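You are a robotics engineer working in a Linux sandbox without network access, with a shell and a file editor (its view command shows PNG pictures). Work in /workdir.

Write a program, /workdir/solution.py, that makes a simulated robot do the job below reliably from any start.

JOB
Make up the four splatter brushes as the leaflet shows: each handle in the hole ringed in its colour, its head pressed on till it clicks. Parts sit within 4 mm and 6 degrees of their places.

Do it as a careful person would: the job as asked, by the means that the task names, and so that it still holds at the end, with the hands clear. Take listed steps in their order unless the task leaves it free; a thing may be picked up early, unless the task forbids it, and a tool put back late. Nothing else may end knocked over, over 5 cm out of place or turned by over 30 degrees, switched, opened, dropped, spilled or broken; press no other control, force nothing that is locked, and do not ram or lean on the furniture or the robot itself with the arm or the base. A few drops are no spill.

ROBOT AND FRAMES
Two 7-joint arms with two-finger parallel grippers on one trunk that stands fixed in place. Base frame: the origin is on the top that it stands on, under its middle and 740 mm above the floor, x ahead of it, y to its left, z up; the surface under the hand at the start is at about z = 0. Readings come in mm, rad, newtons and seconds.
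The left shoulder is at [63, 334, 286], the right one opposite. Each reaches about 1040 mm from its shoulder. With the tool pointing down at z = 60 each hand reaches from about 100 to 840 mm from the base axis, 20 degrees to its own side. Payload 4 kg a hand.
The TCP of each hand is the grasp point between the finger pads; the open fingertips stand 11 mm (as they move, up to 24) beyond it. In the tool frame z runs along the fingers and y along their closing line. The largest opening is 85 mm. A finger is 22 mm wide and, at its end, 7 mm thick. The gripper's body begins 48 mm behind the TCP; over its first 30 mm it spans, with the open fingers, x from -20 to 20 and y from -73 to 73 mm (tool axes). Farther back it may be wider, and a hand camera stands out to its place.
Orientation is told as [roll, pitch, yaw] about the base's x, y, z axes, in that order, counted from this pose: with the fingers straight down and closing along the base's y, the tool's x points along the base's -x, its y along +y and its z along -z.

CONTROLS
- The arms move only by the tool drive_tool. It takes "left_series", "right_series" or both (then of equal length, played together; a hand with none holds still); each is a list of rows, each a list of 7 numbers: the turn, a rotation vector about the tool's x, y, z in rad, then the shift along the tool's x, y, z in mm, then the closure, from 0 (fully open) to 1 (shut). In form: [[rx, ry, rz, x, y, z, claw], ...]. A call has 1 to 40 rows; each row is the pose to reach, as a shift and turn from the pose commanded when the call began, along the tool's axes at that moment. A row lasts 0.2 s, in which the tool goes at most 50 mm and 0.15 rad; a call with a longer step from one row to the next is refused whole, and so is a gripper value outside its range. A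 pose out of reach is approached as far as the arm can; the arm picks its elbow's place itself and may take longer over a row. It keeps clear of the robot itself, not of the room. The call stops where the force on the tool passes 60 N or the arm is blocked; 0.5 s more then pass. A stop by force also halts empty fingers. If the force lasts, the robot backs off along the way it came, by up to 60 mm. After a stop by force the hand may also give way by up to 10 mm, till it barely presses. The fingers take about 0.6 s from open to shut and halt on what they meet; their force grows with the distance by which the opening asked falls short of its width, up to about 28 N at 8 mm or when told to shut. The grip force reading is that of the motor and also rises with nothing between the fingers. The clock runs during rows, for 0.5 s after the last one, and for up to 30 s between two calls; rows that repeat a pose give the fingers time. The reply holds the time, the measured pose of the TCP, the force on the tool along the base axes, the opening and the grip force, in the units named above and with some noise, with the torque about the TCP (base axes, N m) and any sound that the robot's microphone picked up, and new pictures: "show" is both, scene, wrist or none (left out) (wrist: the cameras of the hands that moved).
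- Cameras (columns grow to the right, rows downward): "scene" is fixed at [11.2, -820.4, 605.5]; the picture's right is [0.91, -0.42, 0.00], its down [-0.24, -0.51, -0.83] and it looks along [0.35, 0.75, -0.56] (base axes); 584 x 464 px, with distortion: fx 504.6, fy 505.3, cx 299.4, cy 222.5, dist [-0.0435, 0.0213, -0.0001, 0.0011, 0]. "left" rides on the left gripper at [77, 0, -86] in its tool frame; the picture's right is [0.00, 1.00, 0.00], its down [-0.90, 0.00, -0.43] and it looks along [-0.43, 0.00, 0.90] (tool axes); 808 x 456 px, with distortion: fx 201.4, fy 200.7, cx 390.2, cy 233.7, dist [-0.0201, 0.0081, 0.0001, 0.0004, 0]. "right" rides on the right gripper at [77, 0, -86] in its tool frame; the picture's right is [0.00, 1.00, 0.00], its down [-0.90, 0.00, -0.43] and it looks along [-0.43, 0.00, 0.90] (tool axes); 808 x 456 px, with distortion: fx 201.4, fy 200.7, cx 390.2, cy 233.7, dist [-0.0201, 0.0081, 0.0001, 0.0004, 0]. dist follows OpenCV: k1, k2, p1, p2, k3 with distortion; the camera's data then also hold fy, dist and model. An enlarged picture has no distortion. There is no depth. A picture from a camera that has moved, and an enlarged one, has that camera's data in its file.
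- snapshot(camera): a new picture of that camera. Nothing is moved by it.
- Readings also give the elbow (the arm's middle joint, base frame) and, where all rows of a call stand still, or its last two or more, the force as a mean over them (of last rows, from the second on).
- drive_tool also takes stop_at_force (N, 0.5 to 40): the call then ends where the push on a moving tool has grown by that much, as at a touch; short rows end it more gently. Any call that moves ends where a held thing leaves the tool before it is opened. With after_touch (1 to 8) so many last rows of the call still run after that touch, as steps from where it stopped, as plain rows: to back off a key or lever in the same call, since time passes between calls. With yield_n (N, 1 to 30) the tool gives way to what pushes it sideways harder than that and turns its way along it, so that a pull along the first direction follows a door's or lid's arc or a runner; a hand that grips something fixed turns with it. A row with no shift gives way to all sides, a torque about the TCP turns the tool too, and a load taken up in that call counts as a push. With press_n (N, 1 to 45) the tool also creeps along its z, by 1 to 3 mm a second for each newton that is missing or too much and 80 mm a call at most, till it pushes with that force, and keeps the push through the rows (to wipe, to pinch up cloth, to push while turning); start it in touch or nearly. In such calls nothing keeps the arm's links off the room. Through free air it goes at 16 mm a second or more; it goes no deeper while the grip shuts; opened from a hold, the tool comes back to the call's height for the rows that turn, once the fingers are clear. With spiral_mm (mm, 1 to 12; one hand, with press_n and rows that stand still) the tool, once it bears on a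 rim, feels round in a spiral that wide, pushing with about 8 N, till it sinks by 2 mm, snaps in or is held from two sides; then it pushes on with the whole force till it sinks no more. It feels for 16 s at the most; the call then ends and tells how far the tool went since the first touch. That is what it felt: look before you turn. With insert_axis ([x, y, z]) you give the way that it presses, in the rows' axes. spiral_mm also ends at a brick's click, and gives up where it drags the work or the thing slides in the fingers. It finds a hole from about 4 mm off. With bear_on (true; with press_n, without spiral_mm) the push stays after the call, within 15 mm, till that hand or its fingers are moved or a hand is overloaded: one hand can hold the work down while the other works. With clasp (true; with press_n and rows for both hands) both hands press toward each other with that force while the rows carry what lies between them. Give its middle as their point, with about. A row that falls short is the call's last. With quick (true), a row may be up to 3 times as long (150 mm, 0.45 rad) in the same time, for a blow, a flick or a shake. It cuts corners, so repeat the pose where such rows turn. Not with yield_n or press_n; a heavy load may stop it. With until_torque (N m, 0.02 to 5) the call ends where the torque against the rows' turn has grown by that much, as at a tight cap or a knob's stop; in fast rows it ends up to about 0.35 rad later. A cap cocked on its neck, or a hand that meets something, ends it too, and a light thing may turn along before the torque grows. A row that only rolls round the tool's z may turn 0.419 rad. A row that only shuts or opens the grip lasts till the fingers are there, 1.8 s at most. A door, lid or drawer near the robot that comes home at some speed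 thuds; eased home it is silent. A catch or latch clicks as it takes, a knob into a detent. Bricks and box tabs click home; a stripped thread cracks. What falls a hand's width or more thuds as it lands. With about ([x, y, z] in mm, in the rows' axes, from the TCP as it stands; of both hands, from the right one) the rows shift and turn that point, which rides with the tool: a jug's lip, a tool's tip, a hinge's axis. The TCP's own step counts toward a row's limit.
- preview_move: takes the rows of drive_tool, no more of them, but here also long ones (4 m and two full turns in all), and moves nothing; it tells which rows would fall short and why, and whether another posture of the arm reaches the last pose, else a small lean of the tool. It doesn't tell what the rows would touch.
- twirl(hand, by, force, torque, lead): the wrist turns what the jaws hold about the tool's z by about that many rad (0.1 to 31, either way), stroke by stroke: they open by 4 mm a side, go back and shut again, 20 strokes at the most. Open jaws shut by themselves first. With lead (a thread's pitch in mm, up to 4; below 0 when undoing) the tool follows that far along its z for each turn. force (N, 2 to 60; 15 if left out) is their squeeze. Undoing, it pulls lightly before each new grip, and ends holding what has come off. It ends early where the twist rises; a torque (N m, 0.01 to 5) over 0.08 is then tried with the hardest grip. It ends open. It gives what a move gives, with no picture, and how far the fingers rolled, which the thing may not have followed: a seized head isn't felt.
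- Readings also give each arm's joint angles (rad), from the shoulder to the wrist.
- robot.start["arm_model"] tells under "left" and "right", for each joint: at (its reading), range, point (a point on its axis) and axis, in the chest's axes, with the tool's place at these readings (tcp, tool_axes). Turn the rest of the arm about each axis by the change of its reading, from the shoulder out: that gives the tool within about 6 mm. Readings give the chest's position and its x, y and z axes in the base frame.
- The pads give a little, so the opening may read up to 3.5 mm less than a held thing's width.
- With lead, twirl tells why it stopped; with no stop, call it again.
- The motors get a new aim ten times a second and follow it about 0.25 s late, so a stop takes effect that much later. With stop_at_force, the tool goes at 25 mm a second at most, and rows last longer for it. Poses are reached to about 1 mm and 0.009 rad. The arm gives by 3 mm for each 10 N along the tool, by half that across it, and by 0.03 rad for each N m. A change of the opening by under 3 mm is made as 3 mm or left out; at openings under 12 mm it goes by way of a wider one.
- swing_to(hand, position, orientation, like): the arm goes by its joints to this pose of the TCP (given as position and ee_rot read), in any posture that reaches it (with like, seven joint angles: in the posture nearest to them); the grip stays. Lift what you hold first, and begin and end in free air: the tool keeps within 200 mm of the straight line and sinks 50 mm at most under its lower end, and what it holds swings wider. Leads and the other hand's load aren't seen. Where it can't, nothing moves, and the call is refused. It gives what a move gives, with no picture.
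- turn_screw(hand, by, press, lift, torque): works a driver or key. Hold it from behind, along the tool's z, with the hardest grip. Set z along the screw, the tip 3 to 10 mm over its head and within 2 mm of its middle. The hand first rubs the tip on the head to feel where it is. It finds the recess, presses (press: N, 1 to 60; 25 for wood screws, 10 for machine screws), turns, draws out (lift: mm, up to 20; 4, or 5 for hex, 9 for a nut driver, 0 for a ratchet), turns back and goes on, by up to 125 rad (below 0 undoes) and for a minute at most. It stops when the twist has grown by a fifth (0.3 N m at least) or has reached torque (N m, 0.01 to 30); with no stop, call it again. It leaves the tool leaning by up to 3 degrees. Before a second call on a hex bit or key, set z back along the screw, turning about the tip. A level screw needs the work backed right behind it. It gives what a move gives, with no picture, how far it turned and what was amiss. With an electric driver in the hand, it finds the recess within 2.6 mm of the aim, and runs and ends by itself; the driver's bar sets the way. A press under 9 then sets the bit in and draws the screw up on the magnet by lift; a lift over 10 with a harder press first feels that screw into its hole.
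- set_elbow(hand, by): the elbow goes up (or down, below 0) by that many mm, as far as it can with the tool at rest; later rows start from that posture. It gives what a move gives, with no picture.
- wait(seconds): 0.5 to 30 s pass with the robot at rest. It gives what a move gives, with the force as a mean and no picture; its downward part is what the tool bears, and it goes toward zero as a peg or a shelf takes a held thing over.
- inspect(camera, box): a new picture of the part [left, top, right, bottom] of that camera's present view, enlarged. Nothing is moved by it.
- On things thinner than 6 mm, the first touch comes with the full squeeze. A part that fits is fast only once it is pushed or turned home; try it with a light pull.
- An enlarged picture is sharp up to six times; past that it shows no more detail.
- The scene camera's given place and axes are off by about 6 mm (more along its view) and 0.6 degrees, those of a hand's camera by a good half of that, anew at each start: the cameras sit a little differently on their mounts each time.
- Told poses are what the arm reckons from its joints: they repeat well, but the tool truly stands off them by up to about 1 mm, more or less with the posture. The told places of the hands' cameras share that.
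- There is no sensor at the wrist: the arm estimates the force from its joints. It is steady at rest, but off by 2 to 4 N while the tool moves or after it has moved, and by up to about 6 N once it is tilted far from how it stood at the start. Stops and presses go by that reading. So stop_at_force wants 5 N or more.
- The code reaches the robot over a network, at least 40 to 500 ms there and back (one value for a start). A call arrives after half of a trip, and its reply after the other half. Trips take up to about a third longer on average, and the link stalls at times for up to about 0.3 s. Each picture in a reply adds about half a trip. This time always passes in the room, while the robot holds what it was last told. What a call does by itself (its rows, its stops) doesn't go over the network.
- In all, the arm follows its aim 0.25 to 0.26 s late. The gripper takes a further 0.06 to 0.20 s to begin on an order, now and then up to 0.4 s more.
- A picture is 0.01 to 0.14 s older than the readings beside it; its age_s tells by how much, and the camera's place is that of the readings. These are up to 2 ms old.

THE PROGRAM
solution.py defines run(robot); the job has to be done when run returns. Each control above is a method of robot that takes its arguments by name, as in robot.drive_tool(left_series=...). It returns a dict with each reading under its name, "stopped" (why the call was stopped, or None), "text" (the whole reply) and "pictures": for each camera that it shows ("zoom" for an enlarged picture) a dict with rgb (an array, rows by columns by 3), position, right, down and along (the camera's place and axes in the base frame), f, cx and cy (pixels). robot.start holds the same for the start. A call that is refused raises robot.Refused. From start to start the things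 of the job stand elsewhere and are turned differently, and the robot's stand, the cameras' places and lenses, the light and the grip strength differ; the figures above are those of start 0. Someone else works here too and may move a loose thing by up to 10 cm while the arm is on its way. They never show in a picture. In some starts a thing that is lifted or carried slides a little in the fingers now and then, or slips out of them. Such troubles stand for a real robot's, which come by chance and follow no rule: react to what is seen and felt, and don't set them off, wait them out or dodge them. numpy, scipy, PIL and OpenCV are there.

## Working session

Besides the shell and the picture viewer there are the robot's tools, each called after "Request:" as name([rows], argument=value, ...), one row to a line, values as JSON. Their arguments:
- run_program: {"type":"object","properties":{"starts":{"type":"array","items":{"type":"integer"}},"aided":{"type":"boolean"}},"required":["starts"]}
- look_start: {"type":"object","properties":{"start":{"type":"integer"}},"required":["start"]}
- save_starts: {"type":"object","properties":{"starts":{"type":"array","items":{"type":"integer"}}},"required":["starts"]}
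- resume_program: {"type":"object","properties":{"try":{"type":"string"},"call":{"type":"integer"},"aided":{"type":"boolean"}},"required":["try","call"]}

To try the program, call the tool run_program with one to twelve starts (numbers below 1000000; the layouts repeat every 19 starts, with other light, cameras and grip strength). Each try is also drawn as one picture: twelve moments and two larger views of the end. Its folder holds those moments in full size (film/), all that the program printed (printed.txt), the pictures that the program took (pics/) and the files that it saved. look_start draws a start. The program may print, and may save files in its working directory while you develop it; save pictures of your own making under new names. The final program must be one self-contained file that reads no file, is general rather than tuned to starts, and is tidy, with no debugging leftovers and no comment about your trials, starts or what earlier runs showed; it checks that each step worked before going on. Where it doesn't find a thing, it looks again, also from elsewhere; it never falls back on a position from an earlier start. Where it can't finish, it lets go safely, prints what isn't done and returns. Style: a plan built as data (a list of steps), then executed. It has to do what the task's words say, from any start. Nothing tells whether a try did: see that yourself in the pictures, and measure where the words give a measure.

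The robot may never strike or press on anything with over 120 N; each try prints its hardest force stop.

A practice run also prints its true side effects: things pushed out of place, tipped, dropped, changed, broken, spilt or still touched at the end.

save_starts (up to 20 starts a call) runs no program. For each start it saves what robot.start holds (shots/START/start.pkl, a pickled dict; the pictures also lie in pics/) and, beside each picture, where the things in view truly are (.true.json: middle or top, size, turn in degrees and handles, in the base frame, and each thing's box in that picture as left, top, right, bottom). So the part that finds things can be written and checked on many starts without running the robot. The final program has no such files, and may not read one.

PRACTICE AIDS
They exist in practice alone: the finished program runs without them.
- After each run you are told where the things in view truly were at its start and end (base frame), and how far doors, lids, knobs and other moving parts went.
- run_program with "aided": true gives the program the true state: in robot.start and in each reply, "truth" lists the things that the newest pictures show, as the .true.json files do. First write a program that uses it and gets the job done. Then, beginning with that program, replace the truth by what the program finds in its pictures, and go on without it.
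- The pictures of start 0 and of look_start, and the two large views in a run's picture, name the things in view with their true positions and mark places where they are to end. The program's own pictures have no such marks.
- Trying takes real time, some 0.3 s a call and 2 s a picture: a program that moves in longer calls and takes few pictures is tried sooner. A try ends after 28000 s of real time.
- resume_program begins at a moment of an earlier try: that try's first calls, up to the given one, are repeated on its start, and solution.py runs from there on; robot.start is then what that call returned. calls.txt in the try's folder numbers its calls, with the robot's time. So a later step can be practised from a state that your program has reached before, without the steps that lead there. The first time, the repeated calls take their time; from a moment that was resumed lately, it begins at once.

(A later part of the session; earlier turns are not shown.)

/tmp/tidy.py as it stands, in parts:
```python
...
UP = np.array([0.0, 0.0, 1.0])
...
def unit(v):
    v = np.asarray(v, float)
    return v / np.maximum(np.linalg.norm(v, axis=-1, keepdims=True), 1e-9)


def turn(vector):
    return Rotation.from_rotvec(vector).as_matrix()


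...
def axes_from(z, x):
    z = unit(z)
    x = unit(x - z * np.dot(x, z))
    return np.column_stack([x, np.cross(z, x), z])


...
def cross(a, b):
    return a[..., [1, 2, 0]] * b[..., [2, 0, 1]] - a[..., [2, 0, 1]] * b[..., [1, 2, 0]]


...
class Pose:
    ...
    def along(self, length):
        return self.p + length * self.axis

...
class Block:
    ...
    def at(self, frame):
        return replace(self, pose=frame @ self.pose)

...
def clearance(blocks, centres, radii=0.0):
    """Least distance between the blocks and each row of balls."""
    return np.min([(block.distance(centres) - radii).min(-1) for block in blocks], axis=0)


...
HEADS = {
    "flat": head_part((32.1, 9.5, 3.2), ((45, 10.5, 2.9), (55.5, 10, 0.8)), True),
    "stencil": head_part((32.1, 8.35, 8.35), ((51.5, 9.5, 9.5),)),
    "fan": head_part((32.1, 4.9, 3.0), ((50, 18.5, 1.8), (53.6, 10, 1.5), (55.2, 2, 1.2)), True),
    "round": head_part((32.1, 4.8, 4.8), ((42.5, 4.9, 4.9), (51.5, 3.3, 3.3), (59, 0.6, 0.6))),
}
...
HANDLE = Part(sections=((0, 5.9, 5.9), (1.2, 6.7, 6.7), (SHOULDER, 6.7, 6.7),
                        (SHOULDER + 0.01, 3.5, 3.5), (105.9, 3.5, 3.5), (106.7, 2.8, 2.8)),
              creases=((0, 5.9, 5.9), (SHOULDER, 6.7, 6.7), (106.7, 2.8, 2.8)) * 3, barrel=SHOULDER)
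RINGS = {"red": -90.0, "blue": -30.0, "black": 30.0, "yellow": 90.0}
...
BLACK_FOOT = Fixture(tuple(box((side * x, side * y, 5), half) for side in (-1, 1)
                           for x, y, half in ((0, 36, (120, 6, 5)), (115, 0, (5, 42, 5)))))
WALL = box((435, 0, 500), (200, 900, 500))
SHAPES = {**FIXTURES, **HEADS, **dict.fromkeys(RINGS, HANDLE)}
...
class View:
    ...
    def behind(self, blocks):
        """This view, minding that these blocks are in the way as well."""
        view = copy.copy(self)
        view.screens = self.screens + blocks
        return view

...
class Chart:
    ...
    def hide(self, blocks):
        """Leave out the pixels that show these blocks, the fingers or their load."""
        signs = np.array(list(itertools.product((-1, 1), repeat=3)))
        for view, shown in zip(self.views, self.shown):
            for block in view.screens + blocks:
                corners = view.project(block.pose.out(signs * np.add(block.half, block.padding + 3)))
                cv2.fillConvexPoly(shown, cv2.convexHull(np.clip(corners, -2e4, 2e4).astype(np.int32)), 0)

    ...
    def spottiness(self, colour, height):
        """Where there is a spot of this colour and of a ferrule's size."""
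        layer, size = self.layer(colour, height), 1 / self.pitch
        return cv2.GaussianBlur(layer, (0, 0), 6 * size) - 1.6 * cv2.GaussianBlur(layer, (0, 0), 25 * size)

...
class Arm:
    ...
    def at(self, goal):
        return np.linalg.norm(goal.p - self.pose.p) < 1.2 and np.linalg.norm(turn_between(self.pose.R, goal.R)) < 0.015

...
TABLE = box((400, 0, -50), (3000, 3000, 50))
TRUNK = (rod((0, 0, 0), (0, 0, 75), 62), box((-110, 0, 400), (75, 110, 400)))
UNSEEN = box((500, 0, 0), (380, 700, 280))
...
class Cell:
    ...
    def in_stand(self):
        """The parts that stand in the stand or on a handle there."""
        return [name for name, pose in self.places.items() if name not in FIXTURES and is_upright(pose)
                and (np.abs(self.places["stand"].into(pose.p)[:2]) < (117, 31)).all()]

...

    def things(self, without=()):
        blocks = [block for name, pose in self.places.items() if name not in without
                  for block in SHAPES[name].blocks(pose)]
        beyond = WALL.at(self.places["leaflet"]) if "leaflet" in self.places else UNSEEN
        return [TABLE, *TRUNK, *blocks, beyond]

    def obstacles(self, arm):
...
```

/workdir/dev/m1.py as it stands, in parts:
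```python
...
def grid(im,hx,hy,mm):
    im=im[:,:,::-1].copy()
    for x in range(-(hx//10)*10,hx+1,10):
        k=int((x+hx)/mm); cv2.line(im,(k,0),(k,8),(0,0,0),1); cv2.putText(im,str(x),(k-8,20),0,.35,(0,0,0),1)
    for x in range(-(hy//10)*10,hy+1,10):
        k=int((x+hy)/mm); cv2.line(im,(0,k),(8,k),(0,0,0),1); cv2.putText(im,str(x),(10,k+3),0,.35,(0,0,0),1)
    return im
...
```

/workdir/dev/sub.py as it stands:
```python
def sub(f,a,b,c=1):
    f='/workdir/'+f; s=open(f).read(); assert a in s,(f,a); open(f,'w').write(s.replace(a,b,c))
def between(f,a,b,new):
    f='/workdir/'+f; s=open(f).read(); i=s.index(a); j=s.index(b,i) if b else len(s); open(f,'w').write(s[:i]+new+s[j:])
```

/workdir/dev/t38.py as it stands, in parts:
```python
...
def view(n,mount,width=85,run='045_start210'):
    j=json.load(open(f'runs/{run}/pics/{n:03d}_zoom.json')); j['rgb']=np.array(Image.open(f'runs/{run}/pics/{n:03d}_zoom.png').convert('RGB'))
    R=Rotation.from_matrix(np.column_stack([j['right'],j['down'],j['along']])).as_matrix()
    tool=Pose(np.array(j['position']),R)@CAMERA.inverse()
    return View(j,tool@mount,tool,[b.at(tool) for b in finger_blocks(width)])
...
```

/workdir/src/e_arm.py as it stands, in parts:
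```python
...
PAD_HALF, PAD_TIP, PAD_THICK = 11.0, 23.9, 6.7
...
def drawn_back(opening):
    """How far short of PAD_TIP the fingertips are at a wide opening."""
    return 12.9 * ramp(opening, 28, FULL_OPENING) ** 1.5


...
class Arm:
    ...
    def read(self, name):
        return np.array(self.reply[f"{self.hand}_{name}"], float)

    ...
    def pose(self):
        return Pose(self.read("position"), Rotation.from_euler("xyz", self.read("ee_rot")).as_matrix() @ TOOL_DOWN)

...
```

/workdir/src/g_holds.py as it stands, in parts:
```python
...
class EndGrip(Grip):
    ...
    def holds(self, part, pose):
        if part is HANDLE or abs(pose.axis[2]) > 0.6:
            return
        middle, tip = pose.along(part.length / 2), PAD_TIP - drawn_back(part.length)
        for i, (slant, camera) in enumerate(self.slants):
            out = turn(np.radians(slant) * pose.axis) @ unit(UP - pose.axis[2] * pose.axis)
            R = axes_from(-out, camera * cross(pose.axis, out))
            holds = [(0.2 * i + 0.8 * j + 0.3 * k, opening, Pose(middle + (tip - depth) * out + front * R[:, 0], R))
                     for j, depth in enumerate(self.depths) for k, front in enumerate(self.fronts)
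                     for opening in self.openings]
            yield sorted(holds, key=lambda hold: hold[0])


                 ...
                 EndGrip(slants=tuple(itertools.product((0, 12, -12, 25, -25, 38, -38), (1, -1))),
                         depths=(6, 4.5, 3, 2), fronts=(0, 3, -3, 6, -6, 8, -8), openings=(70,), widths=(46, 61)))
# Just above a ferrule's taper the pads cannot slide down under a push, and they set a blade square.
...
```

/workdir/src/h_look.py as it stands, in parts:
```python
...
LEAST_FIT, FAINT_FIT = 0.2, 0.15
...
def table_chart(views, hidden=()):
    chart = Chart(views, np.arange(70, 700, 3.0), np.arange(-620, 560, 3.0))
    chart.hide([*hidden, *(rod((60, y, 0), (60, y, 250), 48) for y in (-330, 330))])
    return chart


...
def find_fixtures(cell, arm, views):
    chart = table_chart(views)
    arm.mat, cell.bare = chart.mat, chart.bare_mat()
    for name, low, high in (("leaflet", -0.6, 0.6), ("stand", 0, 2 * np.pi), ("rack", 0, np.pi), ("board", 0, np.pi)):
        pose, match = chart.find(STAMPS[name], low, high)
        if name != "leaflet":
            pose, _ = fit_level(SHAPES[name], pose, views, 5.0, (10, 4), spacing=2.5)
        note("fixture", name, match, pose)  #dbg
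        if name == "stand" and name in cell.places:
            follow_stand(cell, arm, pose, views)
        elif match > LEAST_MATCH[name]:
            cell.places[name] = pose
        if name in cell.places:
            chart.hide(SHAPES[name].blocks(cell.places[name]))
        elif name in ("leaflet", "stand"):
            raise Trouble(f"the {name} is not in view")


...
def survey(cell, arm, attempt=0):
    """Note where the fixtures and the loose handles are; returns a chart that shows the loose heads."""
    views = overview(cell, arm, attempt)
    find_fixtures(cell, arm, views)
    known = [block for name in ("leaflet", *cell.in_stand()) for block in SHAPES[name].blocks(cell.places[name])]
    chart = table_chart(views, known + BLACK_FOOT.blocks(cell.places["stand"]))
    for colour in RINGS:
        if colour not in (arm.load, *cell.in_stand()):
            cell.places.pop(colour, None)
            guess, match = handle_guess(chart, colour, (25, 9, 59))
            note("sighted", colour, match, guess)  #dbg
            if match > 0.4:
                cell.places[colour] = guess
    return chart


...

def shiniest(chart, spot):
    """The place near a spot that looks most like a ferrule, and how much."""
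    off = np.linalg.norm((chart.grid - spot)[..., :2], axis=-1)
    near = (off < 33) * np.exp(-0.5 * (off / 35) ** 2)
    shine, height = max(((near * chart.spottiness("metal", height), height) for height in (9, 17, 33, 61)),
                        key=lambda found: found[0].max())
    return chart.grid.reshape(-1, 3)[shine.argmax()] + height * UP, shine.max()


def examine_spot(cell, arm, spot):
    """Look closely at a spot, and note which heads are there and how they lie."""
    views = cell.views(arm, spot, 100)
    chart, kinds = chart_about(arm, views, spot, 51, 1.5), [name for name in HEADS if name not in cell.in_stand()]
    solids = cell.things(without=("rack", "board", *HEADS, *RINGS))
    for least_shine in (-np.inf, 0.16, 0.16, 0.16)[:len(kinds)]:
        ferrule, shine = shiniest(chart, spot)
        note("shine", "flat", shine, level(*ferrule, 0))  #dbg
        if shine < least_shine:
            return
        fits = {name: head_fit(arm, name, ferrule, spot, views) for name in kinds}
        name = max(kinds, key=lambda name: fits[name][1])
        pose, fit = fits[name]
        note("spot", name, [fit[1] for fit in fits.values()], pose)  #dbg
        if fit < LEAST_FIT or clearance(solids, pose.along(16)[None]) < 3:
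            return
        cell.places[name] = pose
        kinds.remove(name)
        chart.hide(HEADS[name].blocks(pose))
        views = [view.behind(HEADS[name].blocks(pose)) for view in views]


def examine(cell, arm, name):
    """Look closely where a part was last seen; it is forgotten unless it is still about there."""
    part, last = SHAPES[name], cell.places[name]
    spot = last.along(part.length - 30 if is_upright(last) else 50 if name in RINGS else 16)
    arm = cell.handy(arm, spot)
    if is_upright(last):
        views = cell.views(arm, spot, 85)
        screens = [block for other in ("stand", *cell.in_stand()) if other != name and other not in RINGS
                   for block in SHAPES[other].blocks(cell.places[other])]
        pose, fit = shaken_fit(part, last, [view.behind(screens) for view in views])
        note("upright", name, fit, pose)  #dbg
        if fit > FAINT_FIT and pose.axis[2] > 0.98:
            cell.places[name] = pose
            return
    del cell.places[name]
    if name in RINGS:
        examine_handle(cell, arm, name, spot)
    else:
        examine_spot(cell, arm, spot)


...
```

```bash
cd /workdir && for s in 319 327 328; do echo == $s; grep -E "stencil|Trouble" runs/058_start$s/log.txt | grep -v slide | cut -c1-190 | head -28; done; grep -E "flat" runs/058_start328/log.txt | cut -c1-190 | head -20
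```

```text
== 319
[211 p62 618s] spot stencil [-0.14  0.26  0.21  0.12] at [ 380.6 -277.8   16.4] tilt 90.6 yaw 51.8 err [-0.4  0.2 -0.6] true tilt 91 yaw -38.0
Trouble FAULT no end grip flat
[316 p87 942s] spot stencil [0.35 0.26 0.17] at [ 381.  -277.6   17.3] tilt 90.9 yaw 52.0 err [-0.   0.4  0.3] true tilt 91 yaw -38.0
[319 p88 951s] pregrasp stencil [ 0.56 -1.    0.   90.   -0.21 -0.   -0.46] at [ 380.5 -277.4   17.3] tilt 90.9 yaw 52.3 err [-0.5  0.6  0.3] true tilt 91 yaw -38.0
[321 p88 956s] shut stencil [52.   0.3 -1.1 -0.6] at [ 380.5 -277.4   17.3] tilt 90.9 yaw 52.3 err [ 0.5  0.6 -0.7] true tilt 90 yaw 52.0
[326 p89 977s] gauge stencil [0.38 0.13 0.95 0.05 0.01] at [514.  -85.6  48.7] tilt 89.9 yaw 3.2 err [ 0.   1.4 -0.3] true tilt 89 yaw 177.0
Trouble while trying to press the stencil head onto the blue handle: FAULT stencil laid at the leaflet
[350 p95 1032s] spot stencil [0.33 0.26 0.18] at [514.6 -85.4  10. ] tilt 90.9 yaw 2.7 err [-0.4  0.6  1. ] true tilt 91 yaw -87.0
[357 p98 1059s] spot stencil [0.43 0.33 0.24] at [515.2 -85.5  10.7] tilt 90.5 yaw 2.6 err [0.2 0.5 1.7] true tilt 91 yaw -87.0
[360 p99 1071s] pregrasp stencil [ 0.5  -1.   13.9  90.   -1.07 -0.07 -0.1 ] at [514.2 -85.4  10.7] tilt 90.5 yaw 2.7 err [-0.8  0.6  1.7] true tilt 91 yaw -87.0
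[362 p99 1076s] shut stencil [52.  -0.3 -1.  -0.5] at [514.2 -85.4  10.7] tilt 90.5 yaw 2.7 err [-0.8 -0.4  1.7] true tilt 90 yaw -17.0
[366 p100 1085s] gauge stencil [ 0.42 -0.02  1.38  0.02 -0.01] at [430.6 -79.1  59.5] tilt 90.1 yaw -38.5 err [-0.4  1.9  1.5] true tilt 90 yaw -37.0
[368 p100 1092s] down stencil [ 1.53  1.7  -0.8   0.2 ] at [429.4 -80.2  10.8] tilt 90.1 yaw -38.6 err [-0.6  1.8  1.8] true tilt 90 yaw -39.0
[379 p103 1119s] spot stencil [0.37 0.29 0.19] at [428.9 -81.1   9.5] tilt 90.5 yaw -38.7 err [0.9 0.9 0.5] true tilt 91 yaw -129.0
[383 p104 1133s] pregrasp stencil [ 0.38 -1.    0.6  65.   -0.16  0.05  0.43] at [428.6 -81.4   9.5] tilt 90.5 yaw -38.5 err [0.6 0.6 0.5] true tilt 91 yaw -129.0
[385 p104 1138s] shut stencil [17.2 -1.4 -0.7  2. ] at [428.6 -81.4   9.5] tilt 90.5 yaw -38.5 err [ 0.6 -1.4 -0.5] true tilt 89 yaw -38.0
[390 p105 1162s] gauge stencil [ 0.3  -1.1   0.17  0.84  0.89] at [412.1 -62.6  74.2] tilt 0.7 yaw -179.8 err [ 1.1  0.4 -0.8] true tilt 2 yaw -107.0
[392 p105 1168s] down stencil [-0.64 -1.5  -2.    1.4 ] at [411.7 -62.5  25.2] tilt 0.3 yaw -179.7 err [ 0.7  0.5 -0.8] true tilt 1 yaw -107.0
[404 p108 1199s] upright stencil 0.23 at [410.7 -62.8  27.6] tilt 0.0 yaw -179.2 err [-0.3 -0.8  1.6] true tilt 0 yaw -107.0
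[407 p109 1206s] pregrasp stencil [ 0.36 -1.    0.    0.   -0.76 -0.76 -0.06] at [411.5 -62.   27.5] tilt 0.0 yaw -179.2 err [ 0.5 -0.   1.5] true tilt 0 yaw -107.0
[409 p109 1211s] shut stencil [17.6 -0.8 -2.5 -1.2] at [411.5 -62.   27.5] tilt 0.0 yaw -179.2 err [ 0.5 -0.   1.5] true tilt 0 yaw -108.0
[413 p110 1219s] gauge stencil [ 0.39 -0.14  0.42  0.94 -0.04] at [316.8  57.5 188.1] tilt 0.3 yaw -146.0 err [0.8 0.5 0.1] true tilt 0 yaw -75.0
[415 p111 1221s] gauge stencil [ 0.41 -0.08  0.04  0.14 -0.03] at [316.9  58.3 173.4] tilt 0.4 yaw -146.1 err [0.9 0.3 0.4] true tilt 0 yaw -75.0
[416 p111 1227s] mount stencil [ 6.38 -1.4  -0.4   0.5 ] at [317.4  59.9 148.3] tilt 0.4 yaw -146.0 err [ 0.4 -0.1  0.3] true tilt 0 yaw -75.0
[421 p111 1235s] press stencil [ 1.   5.  17.2  0.7 -1.1  8.7] at [317.8  59.9 141.1] tilt 0.4 yaw -146.0 err [ 0.8 -0.1  0.1] true tilt 0 yaw -75.0
[434 p114 1265s] upright stencil 0.24 at [315.9  59.1 143. ] tilt 0.8 yaw -146.0 err [-1.1  0.1  2. ] true tilt 1 yaw -75.0
Trouble FAULT no end grip fan
Trouble FAULT no end grip round
== 327
[216 p59 650s] spot stencil [-0.12  0.29  0.22  0.13] at [ 427.4 -162.    13.3] tilt 80.0 yaw -25.7 err [ 0.4  0.  -0.7] true tilt 80 yaw 73.0
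Trouble FAULT no end grip flat
[294 p82 893s] spot stencil [0.31 0.25 0.15] at [ 427.5 -162.2   12.7] tilt 80.0 yaw -26.1 err [ 0.5 -0.2 -1.3] true tilt 80 yaw 73.0
[297 p83 902s] pregrasp stencil [ 0.49 -1.    0.8  90.   -0.25  0.22 -0.49] at [ 427.6 -161.7   12.9] tilt 80.0 yaw -25.8 err [ 0.6  0.3 -1.1] true tilt 80 yaw 73.0
[299 p83 907s] shut stencil [51.9  1.   1.2  0.4] at [ 427.6 -161.7   12.9] tilt 80.0 yaw -25.8 err [-0.4  0.3 -1.1] true tilt 80 yaw 73.0
[304 p84 924s] gauge stencil [ 0.38 -0.04  0.47 -0.06  0.02] at [ 536.8 -126.    48.7] tilt 90.0 yaw -178.9 err [-0.2 -0.  -0.3] true tilt 90 yaw -177.0
Trouble while trying to press the stencil head onto the blue handle: FAULT stencil laid at the leaflet
[331 p90 998s] spot stencil [0.39 0.26 0.17] at [ 533.9 -124.5    8.9] tilt 89.0 yaw -178.9 err [-0.1 -0.5 -0.1] true tilt 89 yaw -176.0
[339 p93 1024s] spot stencil [0.29 0.24 0.24] at [ 565.1 -129.9   60.6] tilt 81.3 yaw 91.3 err [31.1 -5.9 51.6] true tilt 89 yaw -176.0
[342 p94 1037s] pregrasp stencil [ 0.06 -1.    6.8  90.   -0.44  0.01 -0.16] at [ 564.9 -130.3   60.6] tilt 81.3 yaw 91.3 err [30.9 -6.3 51.6] true tilt 89 yaw -176.0
Trouble while trying to press the stencil head onto the blue handle: the stencil head is no longer where it was
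[361 p100 1083s] spot stencil [0.4  0.28 0.17] at [ 534.  -124.7    8.8] tilt 88.7 yaw -178.9 err [ 0.  -0.7 -0.2] true tilt 89 yaw -176.0
[368 p103 1106s] spot stencil [0.35 0.26 0.14] at [ 534.  -124.3    8.8] tilt 88.5 yaw -179.0 err [ 0.  -0.3 -0.2] true tilt 89 yaw -176.0
[371 p104 1116s] pregrasp stencil [ 0.18 -1.   13.24 90.   -1.4   0.05 -0.16] at [ 535.  -124.5    8.9] tilt 88.5 yaw -178.1 err [ 27.  -64.5  -0.1] true tilt 89 yaw -173.0
[373 p104 1121s] shut stencil [0.  1.3 1.  1. ] at [ 535.  -124.5    8.9] tilt 88.5 yaw -178.1 err [ 28.  -64.5  -0.1] true tilt 89 yaw -173.0
Trouble while trying to press the stencil head onto the blue handle: the fingers did not shut on the stencil head
[392 p109 1167s] spot stencil [0.4  0.28 0.15] at [507.2 -60.2   8.9] tilt 88.9 yaw -175.6 err [ 0.2 -0.2 -0.1] true tilt 89 yaw -173.0
[399 p112 1192s] spot stencil [0.32 0.24 0.13] at [507.1 -59.9   8.3] tilt 88.7 yaw -175.5 err [ 0.1  0.1 -0.7] true tilt 89 yaw -173.0
[403 p113 1209s] pregrasp stencil [ 0.31 -1.    2.16 65.   -0.14  0.29 -0.96] at [507.4 -60.9   8.6] tilt 88.7 yaw -175.7 err [ 0.4 -0.9 -0.4] true tilt 89 yaw -173.0
[405 p113 1214s] shut stencil [16.8 -0.3  0.6  1. ] at [507.4 -60.9   8.6] tilt 88.7 yaw -175.7 err [-0.6 -0.9 -0.4] true tilt 89 yaw -173.0
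[410 p114 1228s] gauge stencil [ 0.41 -0.42  0.18 -1.26 -4.58] at [428.9 -97.1  75.5] tilt 4.8 yaw -134.9 err [-0.1  0.9 -1.5] true tilt 5 yaw -67.0
[412 p114 1235s] down stencil [ 0.26 -1.3  -0.4   3.3 ] at [429.2 -98.1  25.8] tilt 0.6 yaw -134.9 err [ 0.2  0.9 -1.2] true tilt 1 yaw -67.0
[424 p117 1265s] upright stencil 0.27 at [428.3 -98.4  25.3] tilt 0.0 yaw -135.1 err [-0.7  0.6 -0.7] true tilt 0 yaw -67.0
[427 p118 1276s] pregrasp stencil [ 0.36 -1.    0.    0.   -0.24  0.7   0.  ] at [428.9 -98.8  25.3] tilt 0.0 yaw -135.1 err [-0.1  0.2 -0.7] true tilt 0 yaw -67.0
[429 p118 1281s] shut stencil [17.2  0.   0.6  1.5] at [428.9 -98.8  25.3] tilt 0.0 yaw -135.1 err [ 0.9 -0.8 -0.7] true tilt 0 yaw -67.0
[433 p119 1295s] gauge stencil [ 0.43 -0.01  0.29  0.13  0.05] at [364.7  14.4 189. ] tilt 0.3 yaw 38.7 err [-0.3  0.4 -1. ] true tilt 0 yaw 107.0
[435 p120 1297s] gauge stencil [ 0.4   0.02  0.07 -0.06 -0.04] at [363.4  14.1 172.5] tilt 0.3 yaw 38.7 err [-0.6  0.1 -1.5] true tilt 0 yaw 107.0
[436 p120 1304s] mount stencil [4.59 0.2  0.2  2.  ] at [364.   14.9 145. ] tilt 0.0 yaw 38.6 err [-0.  -0.1 -1. ] true tilt 0 yaw 107.0
== 328
[204 p59 568s] spot stencil [-0.05  0.37  0.29  0.18] at [ 319.1 -271.8   17.5] tilt 89.0 yaw 29.2 err [0.1 0.2 0.5] true tilt 89 yaw 119.0
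Trouble while trying to press the flat head onto the red handle: FAULT flat laid at the leaflet
[257 p76 724s] spot stencil [0.11 0.1  0.01] at [ 461.  -139.2   59.6] tilt 85.5 yaw -88.7 err [142.  132.8  42.6] true tilt 89 yaw 119.0
[264 p79 752s] spot stencil [0.11 0.   0.08] at [ 479.2 -159.3   33.3] tilt 97.6 yaw -91.8 err [160.2 112.7  16.3] true tilt 89 yaw 119.0
Trouble while trying to press the flat head onto the red handle: the flat head cannot be gripped where it is
[283 p85 808s] spot stencil [0.1  0.   0.07] at [ 479.1 -159.8   33.3] tilt 99.5 yaw -91.8 err [160.1 112.2  16.3] true tilt 89 yaw 119.0
Trouble while trying to press the flat head onto the red handle: the flat head cannot be gripped where it is
[300 p90 869s] spot stencil [0.11 0.08 0.09] at [ 483.4 -158.3   30.2] tilt 98.5 yaw -91.8 err [164.4 113.7  13.2] true tilt 89 yaw 119.0
Trouble while trying to press the flat head onto the red handle: the flat head cannot be gripped where it is
[321 p96 942s] spot stencil [0.11 0.08 0.07] at [ 479.  -159.4   34. ] tilt 97.3 yaw -91.8 err [160.  112.6  17. ] true tilt 89 yaw 119.0
Trouble while trying to press the flat head onto the red handle: the flat head cannot be gripped where it is
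[340 p102 1008s] spot stencil [0.11 0.08 0.06] at [ 479.1 -159.2   33.6] tilt 97.4 yaw -91.9 err [160.1 112.8  16.6] true tilt 89 yaw 119.0
Trouble while trying to press the flat head onto the red handle: the flat head cannot be gripped where it is
Not done: press the stencil head onto the blue handle
Not done: check the stencil brush once more
[198 p56 544s] spot flat [ 0.38  0.03  0.06 -0.01] at [ 296.1 -402.6   14.9] tilt 102.1 yaw -33.2 err [-0.9  0.4  0.9] true tilt 102 yaw -32.0
[222 p68 636s] spot flat [ 0.46 -0.02  0.06 -0.02] at [ 296.1 -402.5   15. ] tilt 102.1 yaw -33.2 err [-0.9  0.5  1. ] true tilt 102 yaw -32.0
[225 p69 650s] pregrasp flat [ 0.62 -1.    3.21 90.    0.13  0.01  0.13] at [ 296.2 -402.8   14.9] tilt 102.1 yaw -32.9 err [-0.8  0.2  0.9] true tilt 102 yaw -32.0
[227 p69 655s] shut flat [56.   1.7 -0.5 -1.2] at [ 296.2 -402.8   14.9] tilt 102.1 yaw -32.9 err [-0.8  0.2 -0.1] true tilt 103 yaw -32.0
[232 p70 670s] gauge flat [ 0.49  0.02 -0.1   0.   -8.46] at [ 469.9 -135.7   48.7] tilt 90.1 yaw -177.8 err [-0.1 -0.7 -0.3] true tilt 91 yaw -177.0
Trouble while trying to press the flat head onto the red handle: FAULT flat laid at the leaflet
[257 p76 724s] spot flat [0.54 0.11 0.22 0.09] at [ 469.4 -136.9    7.4] tilt 98.7 yaw -176.5 err [-0.6 -0.9  0.4] true tilt 99 yaw -176.0
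[264 p79 752s] spot flat [0.5  0.06 0.18 0.09] at [ 469.4 -137.     6.9] tilt 98.7 yaw -176.2 err [-0.6 -1.  -0.1] true tilt 99 yaw -176.0
Trouble while trying to press the flat head onto the red handle: the flat head cannot be gripped where it is
[283 p85 808s] spot flat [0.44 0.01 0.1  0.01] at [ 469.4 -137.1    7.6] tilt 98.6 yaw -176.2 err [-0.6 -1.1  0.6] true tilt 99 yaw -176.0
Trouble while trying to press the flat head onto the red handle: the flat head cannot be gripped where it is
[300 p90 869s] spot flat [ 0.41  0.03  0.08 -0.04] at [ 469.4 -136.9    7.2] tilt 97.9 yaw -176.4 err [-0.6 -0.9  0.2] true tilt 99 yaw -176.0
Trouble while trying to press the flat head onto the red handle: the flat head cannot be gripped where it is
[321 p96 942s] spot flat [0.52 0.05 0.17 0.04] at [ 469.4 -137.     7.4] tilt 98.5 yaw -176.3 err [-0.6 -1.   0.4] true tilt 99 yaw -176.0
Trouble while trying to press the flat head onto the red handle: the flat head cannot be gripped where it is
[340 p102 1008s] spot flat [ 0.44  0.01  0.07 -0.04] at [ 469.4 -137.     7.4] tilt 98.1 yaw -176.1 err [-0.6 -1.   0.4] true tilt 99 yaw -176.0
Trouble while trying to press the flat head onto the red handle: the flat head cannot be gripped where it is
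Not done: press the flat head onto the red handle
Not done: check the flat brush once more
```

```bash
cd /workdir && python - <<'E'
exec(open('/workdir/dev/sub.py').read())
between('src/g_holds.py','''        if part is HANDLE or abs(pose.axis[2]) > 0.6:''','''            holds = [(0.2 * i''','''        if part is HANDLE or abs(pose.axis[2]) > 0.4:
            return
        axis, tip = unit(pose.axis * [1, 1, 0]), PAD_TIP - drawn_back(part.length)
        middle = np.r_[pose.along(part.length / 2)[:2], min(pose.p[2], pose.along(part.length)[2])]
        for i, (slant, camera) in enumerate(self.slants):
            out = turn(np.radians(slant) * axis) @ UP
            R = axes_from(-out, camera * cross(axis, out))
''')
sub('src/g_holds.py','depths=(6, 4.5, 3, 2), fronts=(0, 3, -3, 6, -6, 8, -8)','depths=(5, 3.5, 2, 1, 0), fronts=(0, 3, -3, 6, -6, 8, -8)')
sub('src/h_look.py','''def shiniest(chart, spot):
    """The place near a spot that looks most like a ferrule, and how much."""
    off = np.linalg.norm((chart.grid - spot)[..., :2], axis=-1)
    near = (off < 33) * np.exp(-0.5 * (off / 35) ** 2)
    shine, height = max(((near * chart.spottiness("metal", height), height) for height in (9, 17, 33, 61)),
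                        key=lambda found: found[0].max())
    return chart.grid.reshape(-1, 3)[shine.argmax()] + height * UP, shine.max()
''','''def shiniest(chart, spot, perches):
    """The place near a spot, and just above some perch, that looks most like a ferrule; and how much."""
    heights = np.array([9, 17, 33, 61])
    places = chart.grid + heights[:, None, None, None] * UP
    off = np.linalg.norm((places - spot)[..., :2], axis=-1)
    likely = (off < 33) * np.exp(-0.5 * (off / 35) ** 2) * (clearance(perches, places[..., None, :]) < 20)
    shine = likely * [chart.spottiness("metal", height) for height in heights]
    return places.reshape(-1, 3)[shine.argmax()], shine.max()
''')
sub('src/h_look.py','''    for least_shine in (-np.inf, 0.16, 0.16, 0.16)[:len(kinds)]:
        ferrule, shine = shiniest(chart, spot)
''','''    perches = cell.things(without=("leaflet", *HEADS))[:-1]
    for least_shine in (-np.inf, 0.16, 0.16, 0.16)[:len(kinds)]:
        ferrule, shine = shiniest(chart, spot, perches)
''')
sub('src/h_look.py','''        if fit < LEAST_FIT or clearance(solids, pose.along(16)[None]) < 3:
''','''        if fit < LEAST_FIT or clearance(solids, pose.along(16)[None]) < 3 or clearance(perches, pose.along(28)[None]) > 38:
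''')
E
sed -n '/^def examine_spot/,/^def examine(/p' src/h_look.py; sed -n '/^class EndGrip/,/^# A slanting/p' src/g_holds.py
```

```text
def examine_spot(cell, arm, spot):
    """Look closely at a spot, and note which heads are there and how they lie."""
    views = cell.views(arm, spot, 100)
    chart, kinds = chart_about(arm, views, spot, 51, 1.5), [name for name in HEADS if name not in cell.in_stand()]
    solids = cell.things(without=("rack", "board", *HEADS, *RINGS))
    perches = cell.things(without=("leaflet", *HEADS))[:-1]
    for least_shine in (-np.inf, 0.16, 0.16, 0.16)[:len(kinds)]:
        ferrule, shine = shiniest(chart, spot, perches)
        note("shine", "flat", shine, level(*ferrule, 0))  #dbg
        if shine < least_shine:
            return
        fits = {name: head_fit(arm, name, ferrule, spot, views) for name in kinds}
        name = max(kinds, key=lambda name: fits[name][1])
        pose, fit = fits[name]
        note("spot", name, [fit[1] for fit in fits.values()], pose)  #dbg
        if fit < LEAST_FIT or clearance(solids, pose.along(16)[None]) < 3 or clearance(perches, pose.along(28)[None]) > 38:
            return
        cell.places[name] = pose
        kinds.remove(name)
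        chart.hide(HEADS[name].blocks(pose))
        views = [view.behind(HEADS[name].blocks(pose)) for view in views]


def examine(cell, arm, name):
class EndGrip(Grip):
    """Holds with a pad on each end of a lying head: slants lean the hand round it, fronts shift the hand across it."""

    def span(self, part):
        return part.length

    def settled(self, held):
        return held

    def holds(self, part, pose):
        if part is HANDLE or abs(pose.axis[2]) > 0.4:
            return
        axis, tip = unit(pose.axis * [1, 1, 0]), PAD_TIP - drawn_back(part.length)
        middle = np.r_[pose.along(part.length / 2)[:2], min(pose.p[2], pose.along(part.length)[2])]
        for i, (slant, camera) in enumerate(self.slants):
            out = turn(np.radians(slant) * axis) @ UP
            R = axes_from(-out, camera * cross(axis, out))
            holds = [(0.2 * i + 0.8 * j + 0.3 * k, opening, Pose(middle + (tip - depth) * out + front * R[:, 0], R))
                     for j, depth in enumerate(self.depths) for k, front in enumerate(self.fronts)
                     for opening in self.openings]
            yield sorted(holds, key=lambda hold: hold[0])


# A slanting hold lets the hand take a lying part and turn it upright.
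```

```bash
cd /workdir && python - <<'E'
exec(open('/workdir/dev/sub.py').read())
between('src/h_look.py','def shiniest(','def examine_spot(','''def room_about(cell, points):
    """How far some points are from anything that a head could rest on, and from anything that it cannot be in."""
    perches = [TABLE, *cell.blocks("stand", "rack", "board", *RINGS)]
    solids = cell.things(without=("rack", "board", *HEADS, *RINGS))
    return [clearance(blocks, points[..., None, :]) for blocks in (perches, solids)]


def shiniest(cell, chart, spot):
    """The place near a spot that looks most like a ferrule, and how much."""
    heights = np.array([9, 17, 33, 61])
    places = chart.grid + heights[:, None, None, None] * UP
    off, (drop, gap) = np.linalg.norm((places - spot)[..., :2], axis=-1), room_about(cell, places)
    likely = ((off < 33) & (drop < 20) & (gap > 2)) * np.exp(-0.5 * (off / 35) ** 2)
    shine = likely * [chart.spottiness("metal", height) for height in heights]
    return places.reshape(-1, 3)[shine.argmax()], shine.max()


''')
sub('src/h_look.py','''    solids = cell.things(without=("rack", "board", *HEADS, *RINGS))
    perches = cell.things(without=("leaflet", *HEADS))[:-1]
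    for least''','''    for least''')
sub('src/h_look.py','shiniest(chart, spot, perches)','shiniest(cell, chart, spot)')
sub('src/h_look.py','''        if fit < LEAST_FIT or clearance(solids, pose.along(16)[None]) < 3 or clearance(perches, pose.along(28)[None]) > 38:
''','''        drops, gaps = room_about(cell, pose.along(np.array([[16], [0], [50]])))
        if fit < LEAST_FIT or drops.min() > 20 or gaps[0] < 3:
''')
sub('src/f_cell.py','''    def things(self, without=()):
        blocks = [block for name, pose in self.places.items() if name not in without
                  for block in SHAPES[name].blocks(pose)]
        beyond = WALL.at(self.places["leaflet"]) if "leaflet" in self.places else UNSEEN
        return [TABLE, *TRUNK, *blocks, beyond]
''','''    def blocks(self, *names):
        return [block for name, pose in self.places.items() if name in names for block in SHAPES[name].blocks(pose)]

    def things(self, without=()):
        beyond = WALL.at(self.places["leaflet"]) if "leaflet" in self.places else UNSEEN
        return [TABLE, *TRUNK, *self.blocks(*set(SHAPES) - set(without)), beyond]
''')
sub('src/h_look.py','''    known = [block for name in ("leaflet", *cell.in_stand()) for block in SHAPES[name].blocks(cell.places[name])]
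    chart = table_chart(views, known + BLACK_FOOT.blocks(cell.places["stand"]))
''','''    chart = table_chart(views, cell.blocks("leaflet", *cell.in_stand()) + BLACK_FOOT.blocks(cell.places["stand"]))
''')
sub('src/h_look.py','''        screens = [block for other in ("stand", *cell.in_stand()) if other != name and other not in RINGS
                   for block in SHAPES[other].blocks(cell.places[other])]
''','''        screens = cell.blocks("stand", *set(cell.in_stand()) - {name, *RINGS})
''')
sub('src/h_look.py','chart.hide(SHAPES[name].blocks(cell.places[name]))','chart.hide(cell.blocks(name))')
sub('src/h_look.py','''        chart.hide(HEADS[name].blocks(pose))
        views = [view.behind(HEADS[name].blocks(pose)) for view in views]
''','''        chart.hide(cell.blocks(name))
        views = [view.behind(cell.blocks(name)) for view in views]
''')
E
bash dev/final.sh /tmp/tidy.py; sed -i "s/for name,z,dip in .*/for name,z,dip in (('fan',9.3,.04),('fan',9.3,.11),('stencil',9.3,0),('round',9.3,.125),('flat',9.3,.11)):/; s/for ang in .*/for ang in (0,8,172,180):/" dev/t50.py; OMP_NUM_THREADS=1 timeout 560 python dev/t50.py
```

```text
undefined set()
1845 lines; over 120: 0 max 120
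0 leaflet fan 0.04 0:E14 8:F11 172:F11 180:E15
0 leaflet fan 0.11 0:F14 8:F10 172:F10 180:F15
0 leaflet stencil 0 0:E16 8:E17 172:E17 180:E17
0 leaflet round 0.125 0:-- 8:-- 172:-- 180:--
0 leaflet flat 0.11 0:E18 8:F14 172:F15 180:E18
0 stand fan 0.04 0:E14 8:F10 172:F10 180:E14
0 stand fan 0.11 0:F15 8:F10 172:F12 180:E16
0 stand stencil 0 0:E15 8:E16 172:E16 180:E15
0 stand round 0.125 0:E18 8:-- 172:-- 180:E18
0 stand flat 0.11 0:E17 8:F15 172:F18 180:E17
5 leaflet fan 0.04 0:E14 8:F11 172:F12 180:E14
5 leaflet fan 0.11 0:F15 8:F10 172:F10 180:F15
5 leaflet stencil 0 0:E16 8:E17 172:E17 180:E16
5 leaflet round 0.125 0:-- 8:-- 172:-- 180:--
5 leaflet flat 0.11 0:E18 8:F15 172:F15 180:E18
5 stand fan 0.04 0:E14 8:F10 172:F10 180:E14
5 stand fan 0.11 0:F15 8:F10 172:F10 180:F15
5 stand stencil 0 0:E15 8:E16 172:E16 180:E15
5 stand round 0.125 0:E18 8:-- 172:-- 180:E19
5 stand flat 0.11 0:E17 8:F15 172:F15 180:E17
```

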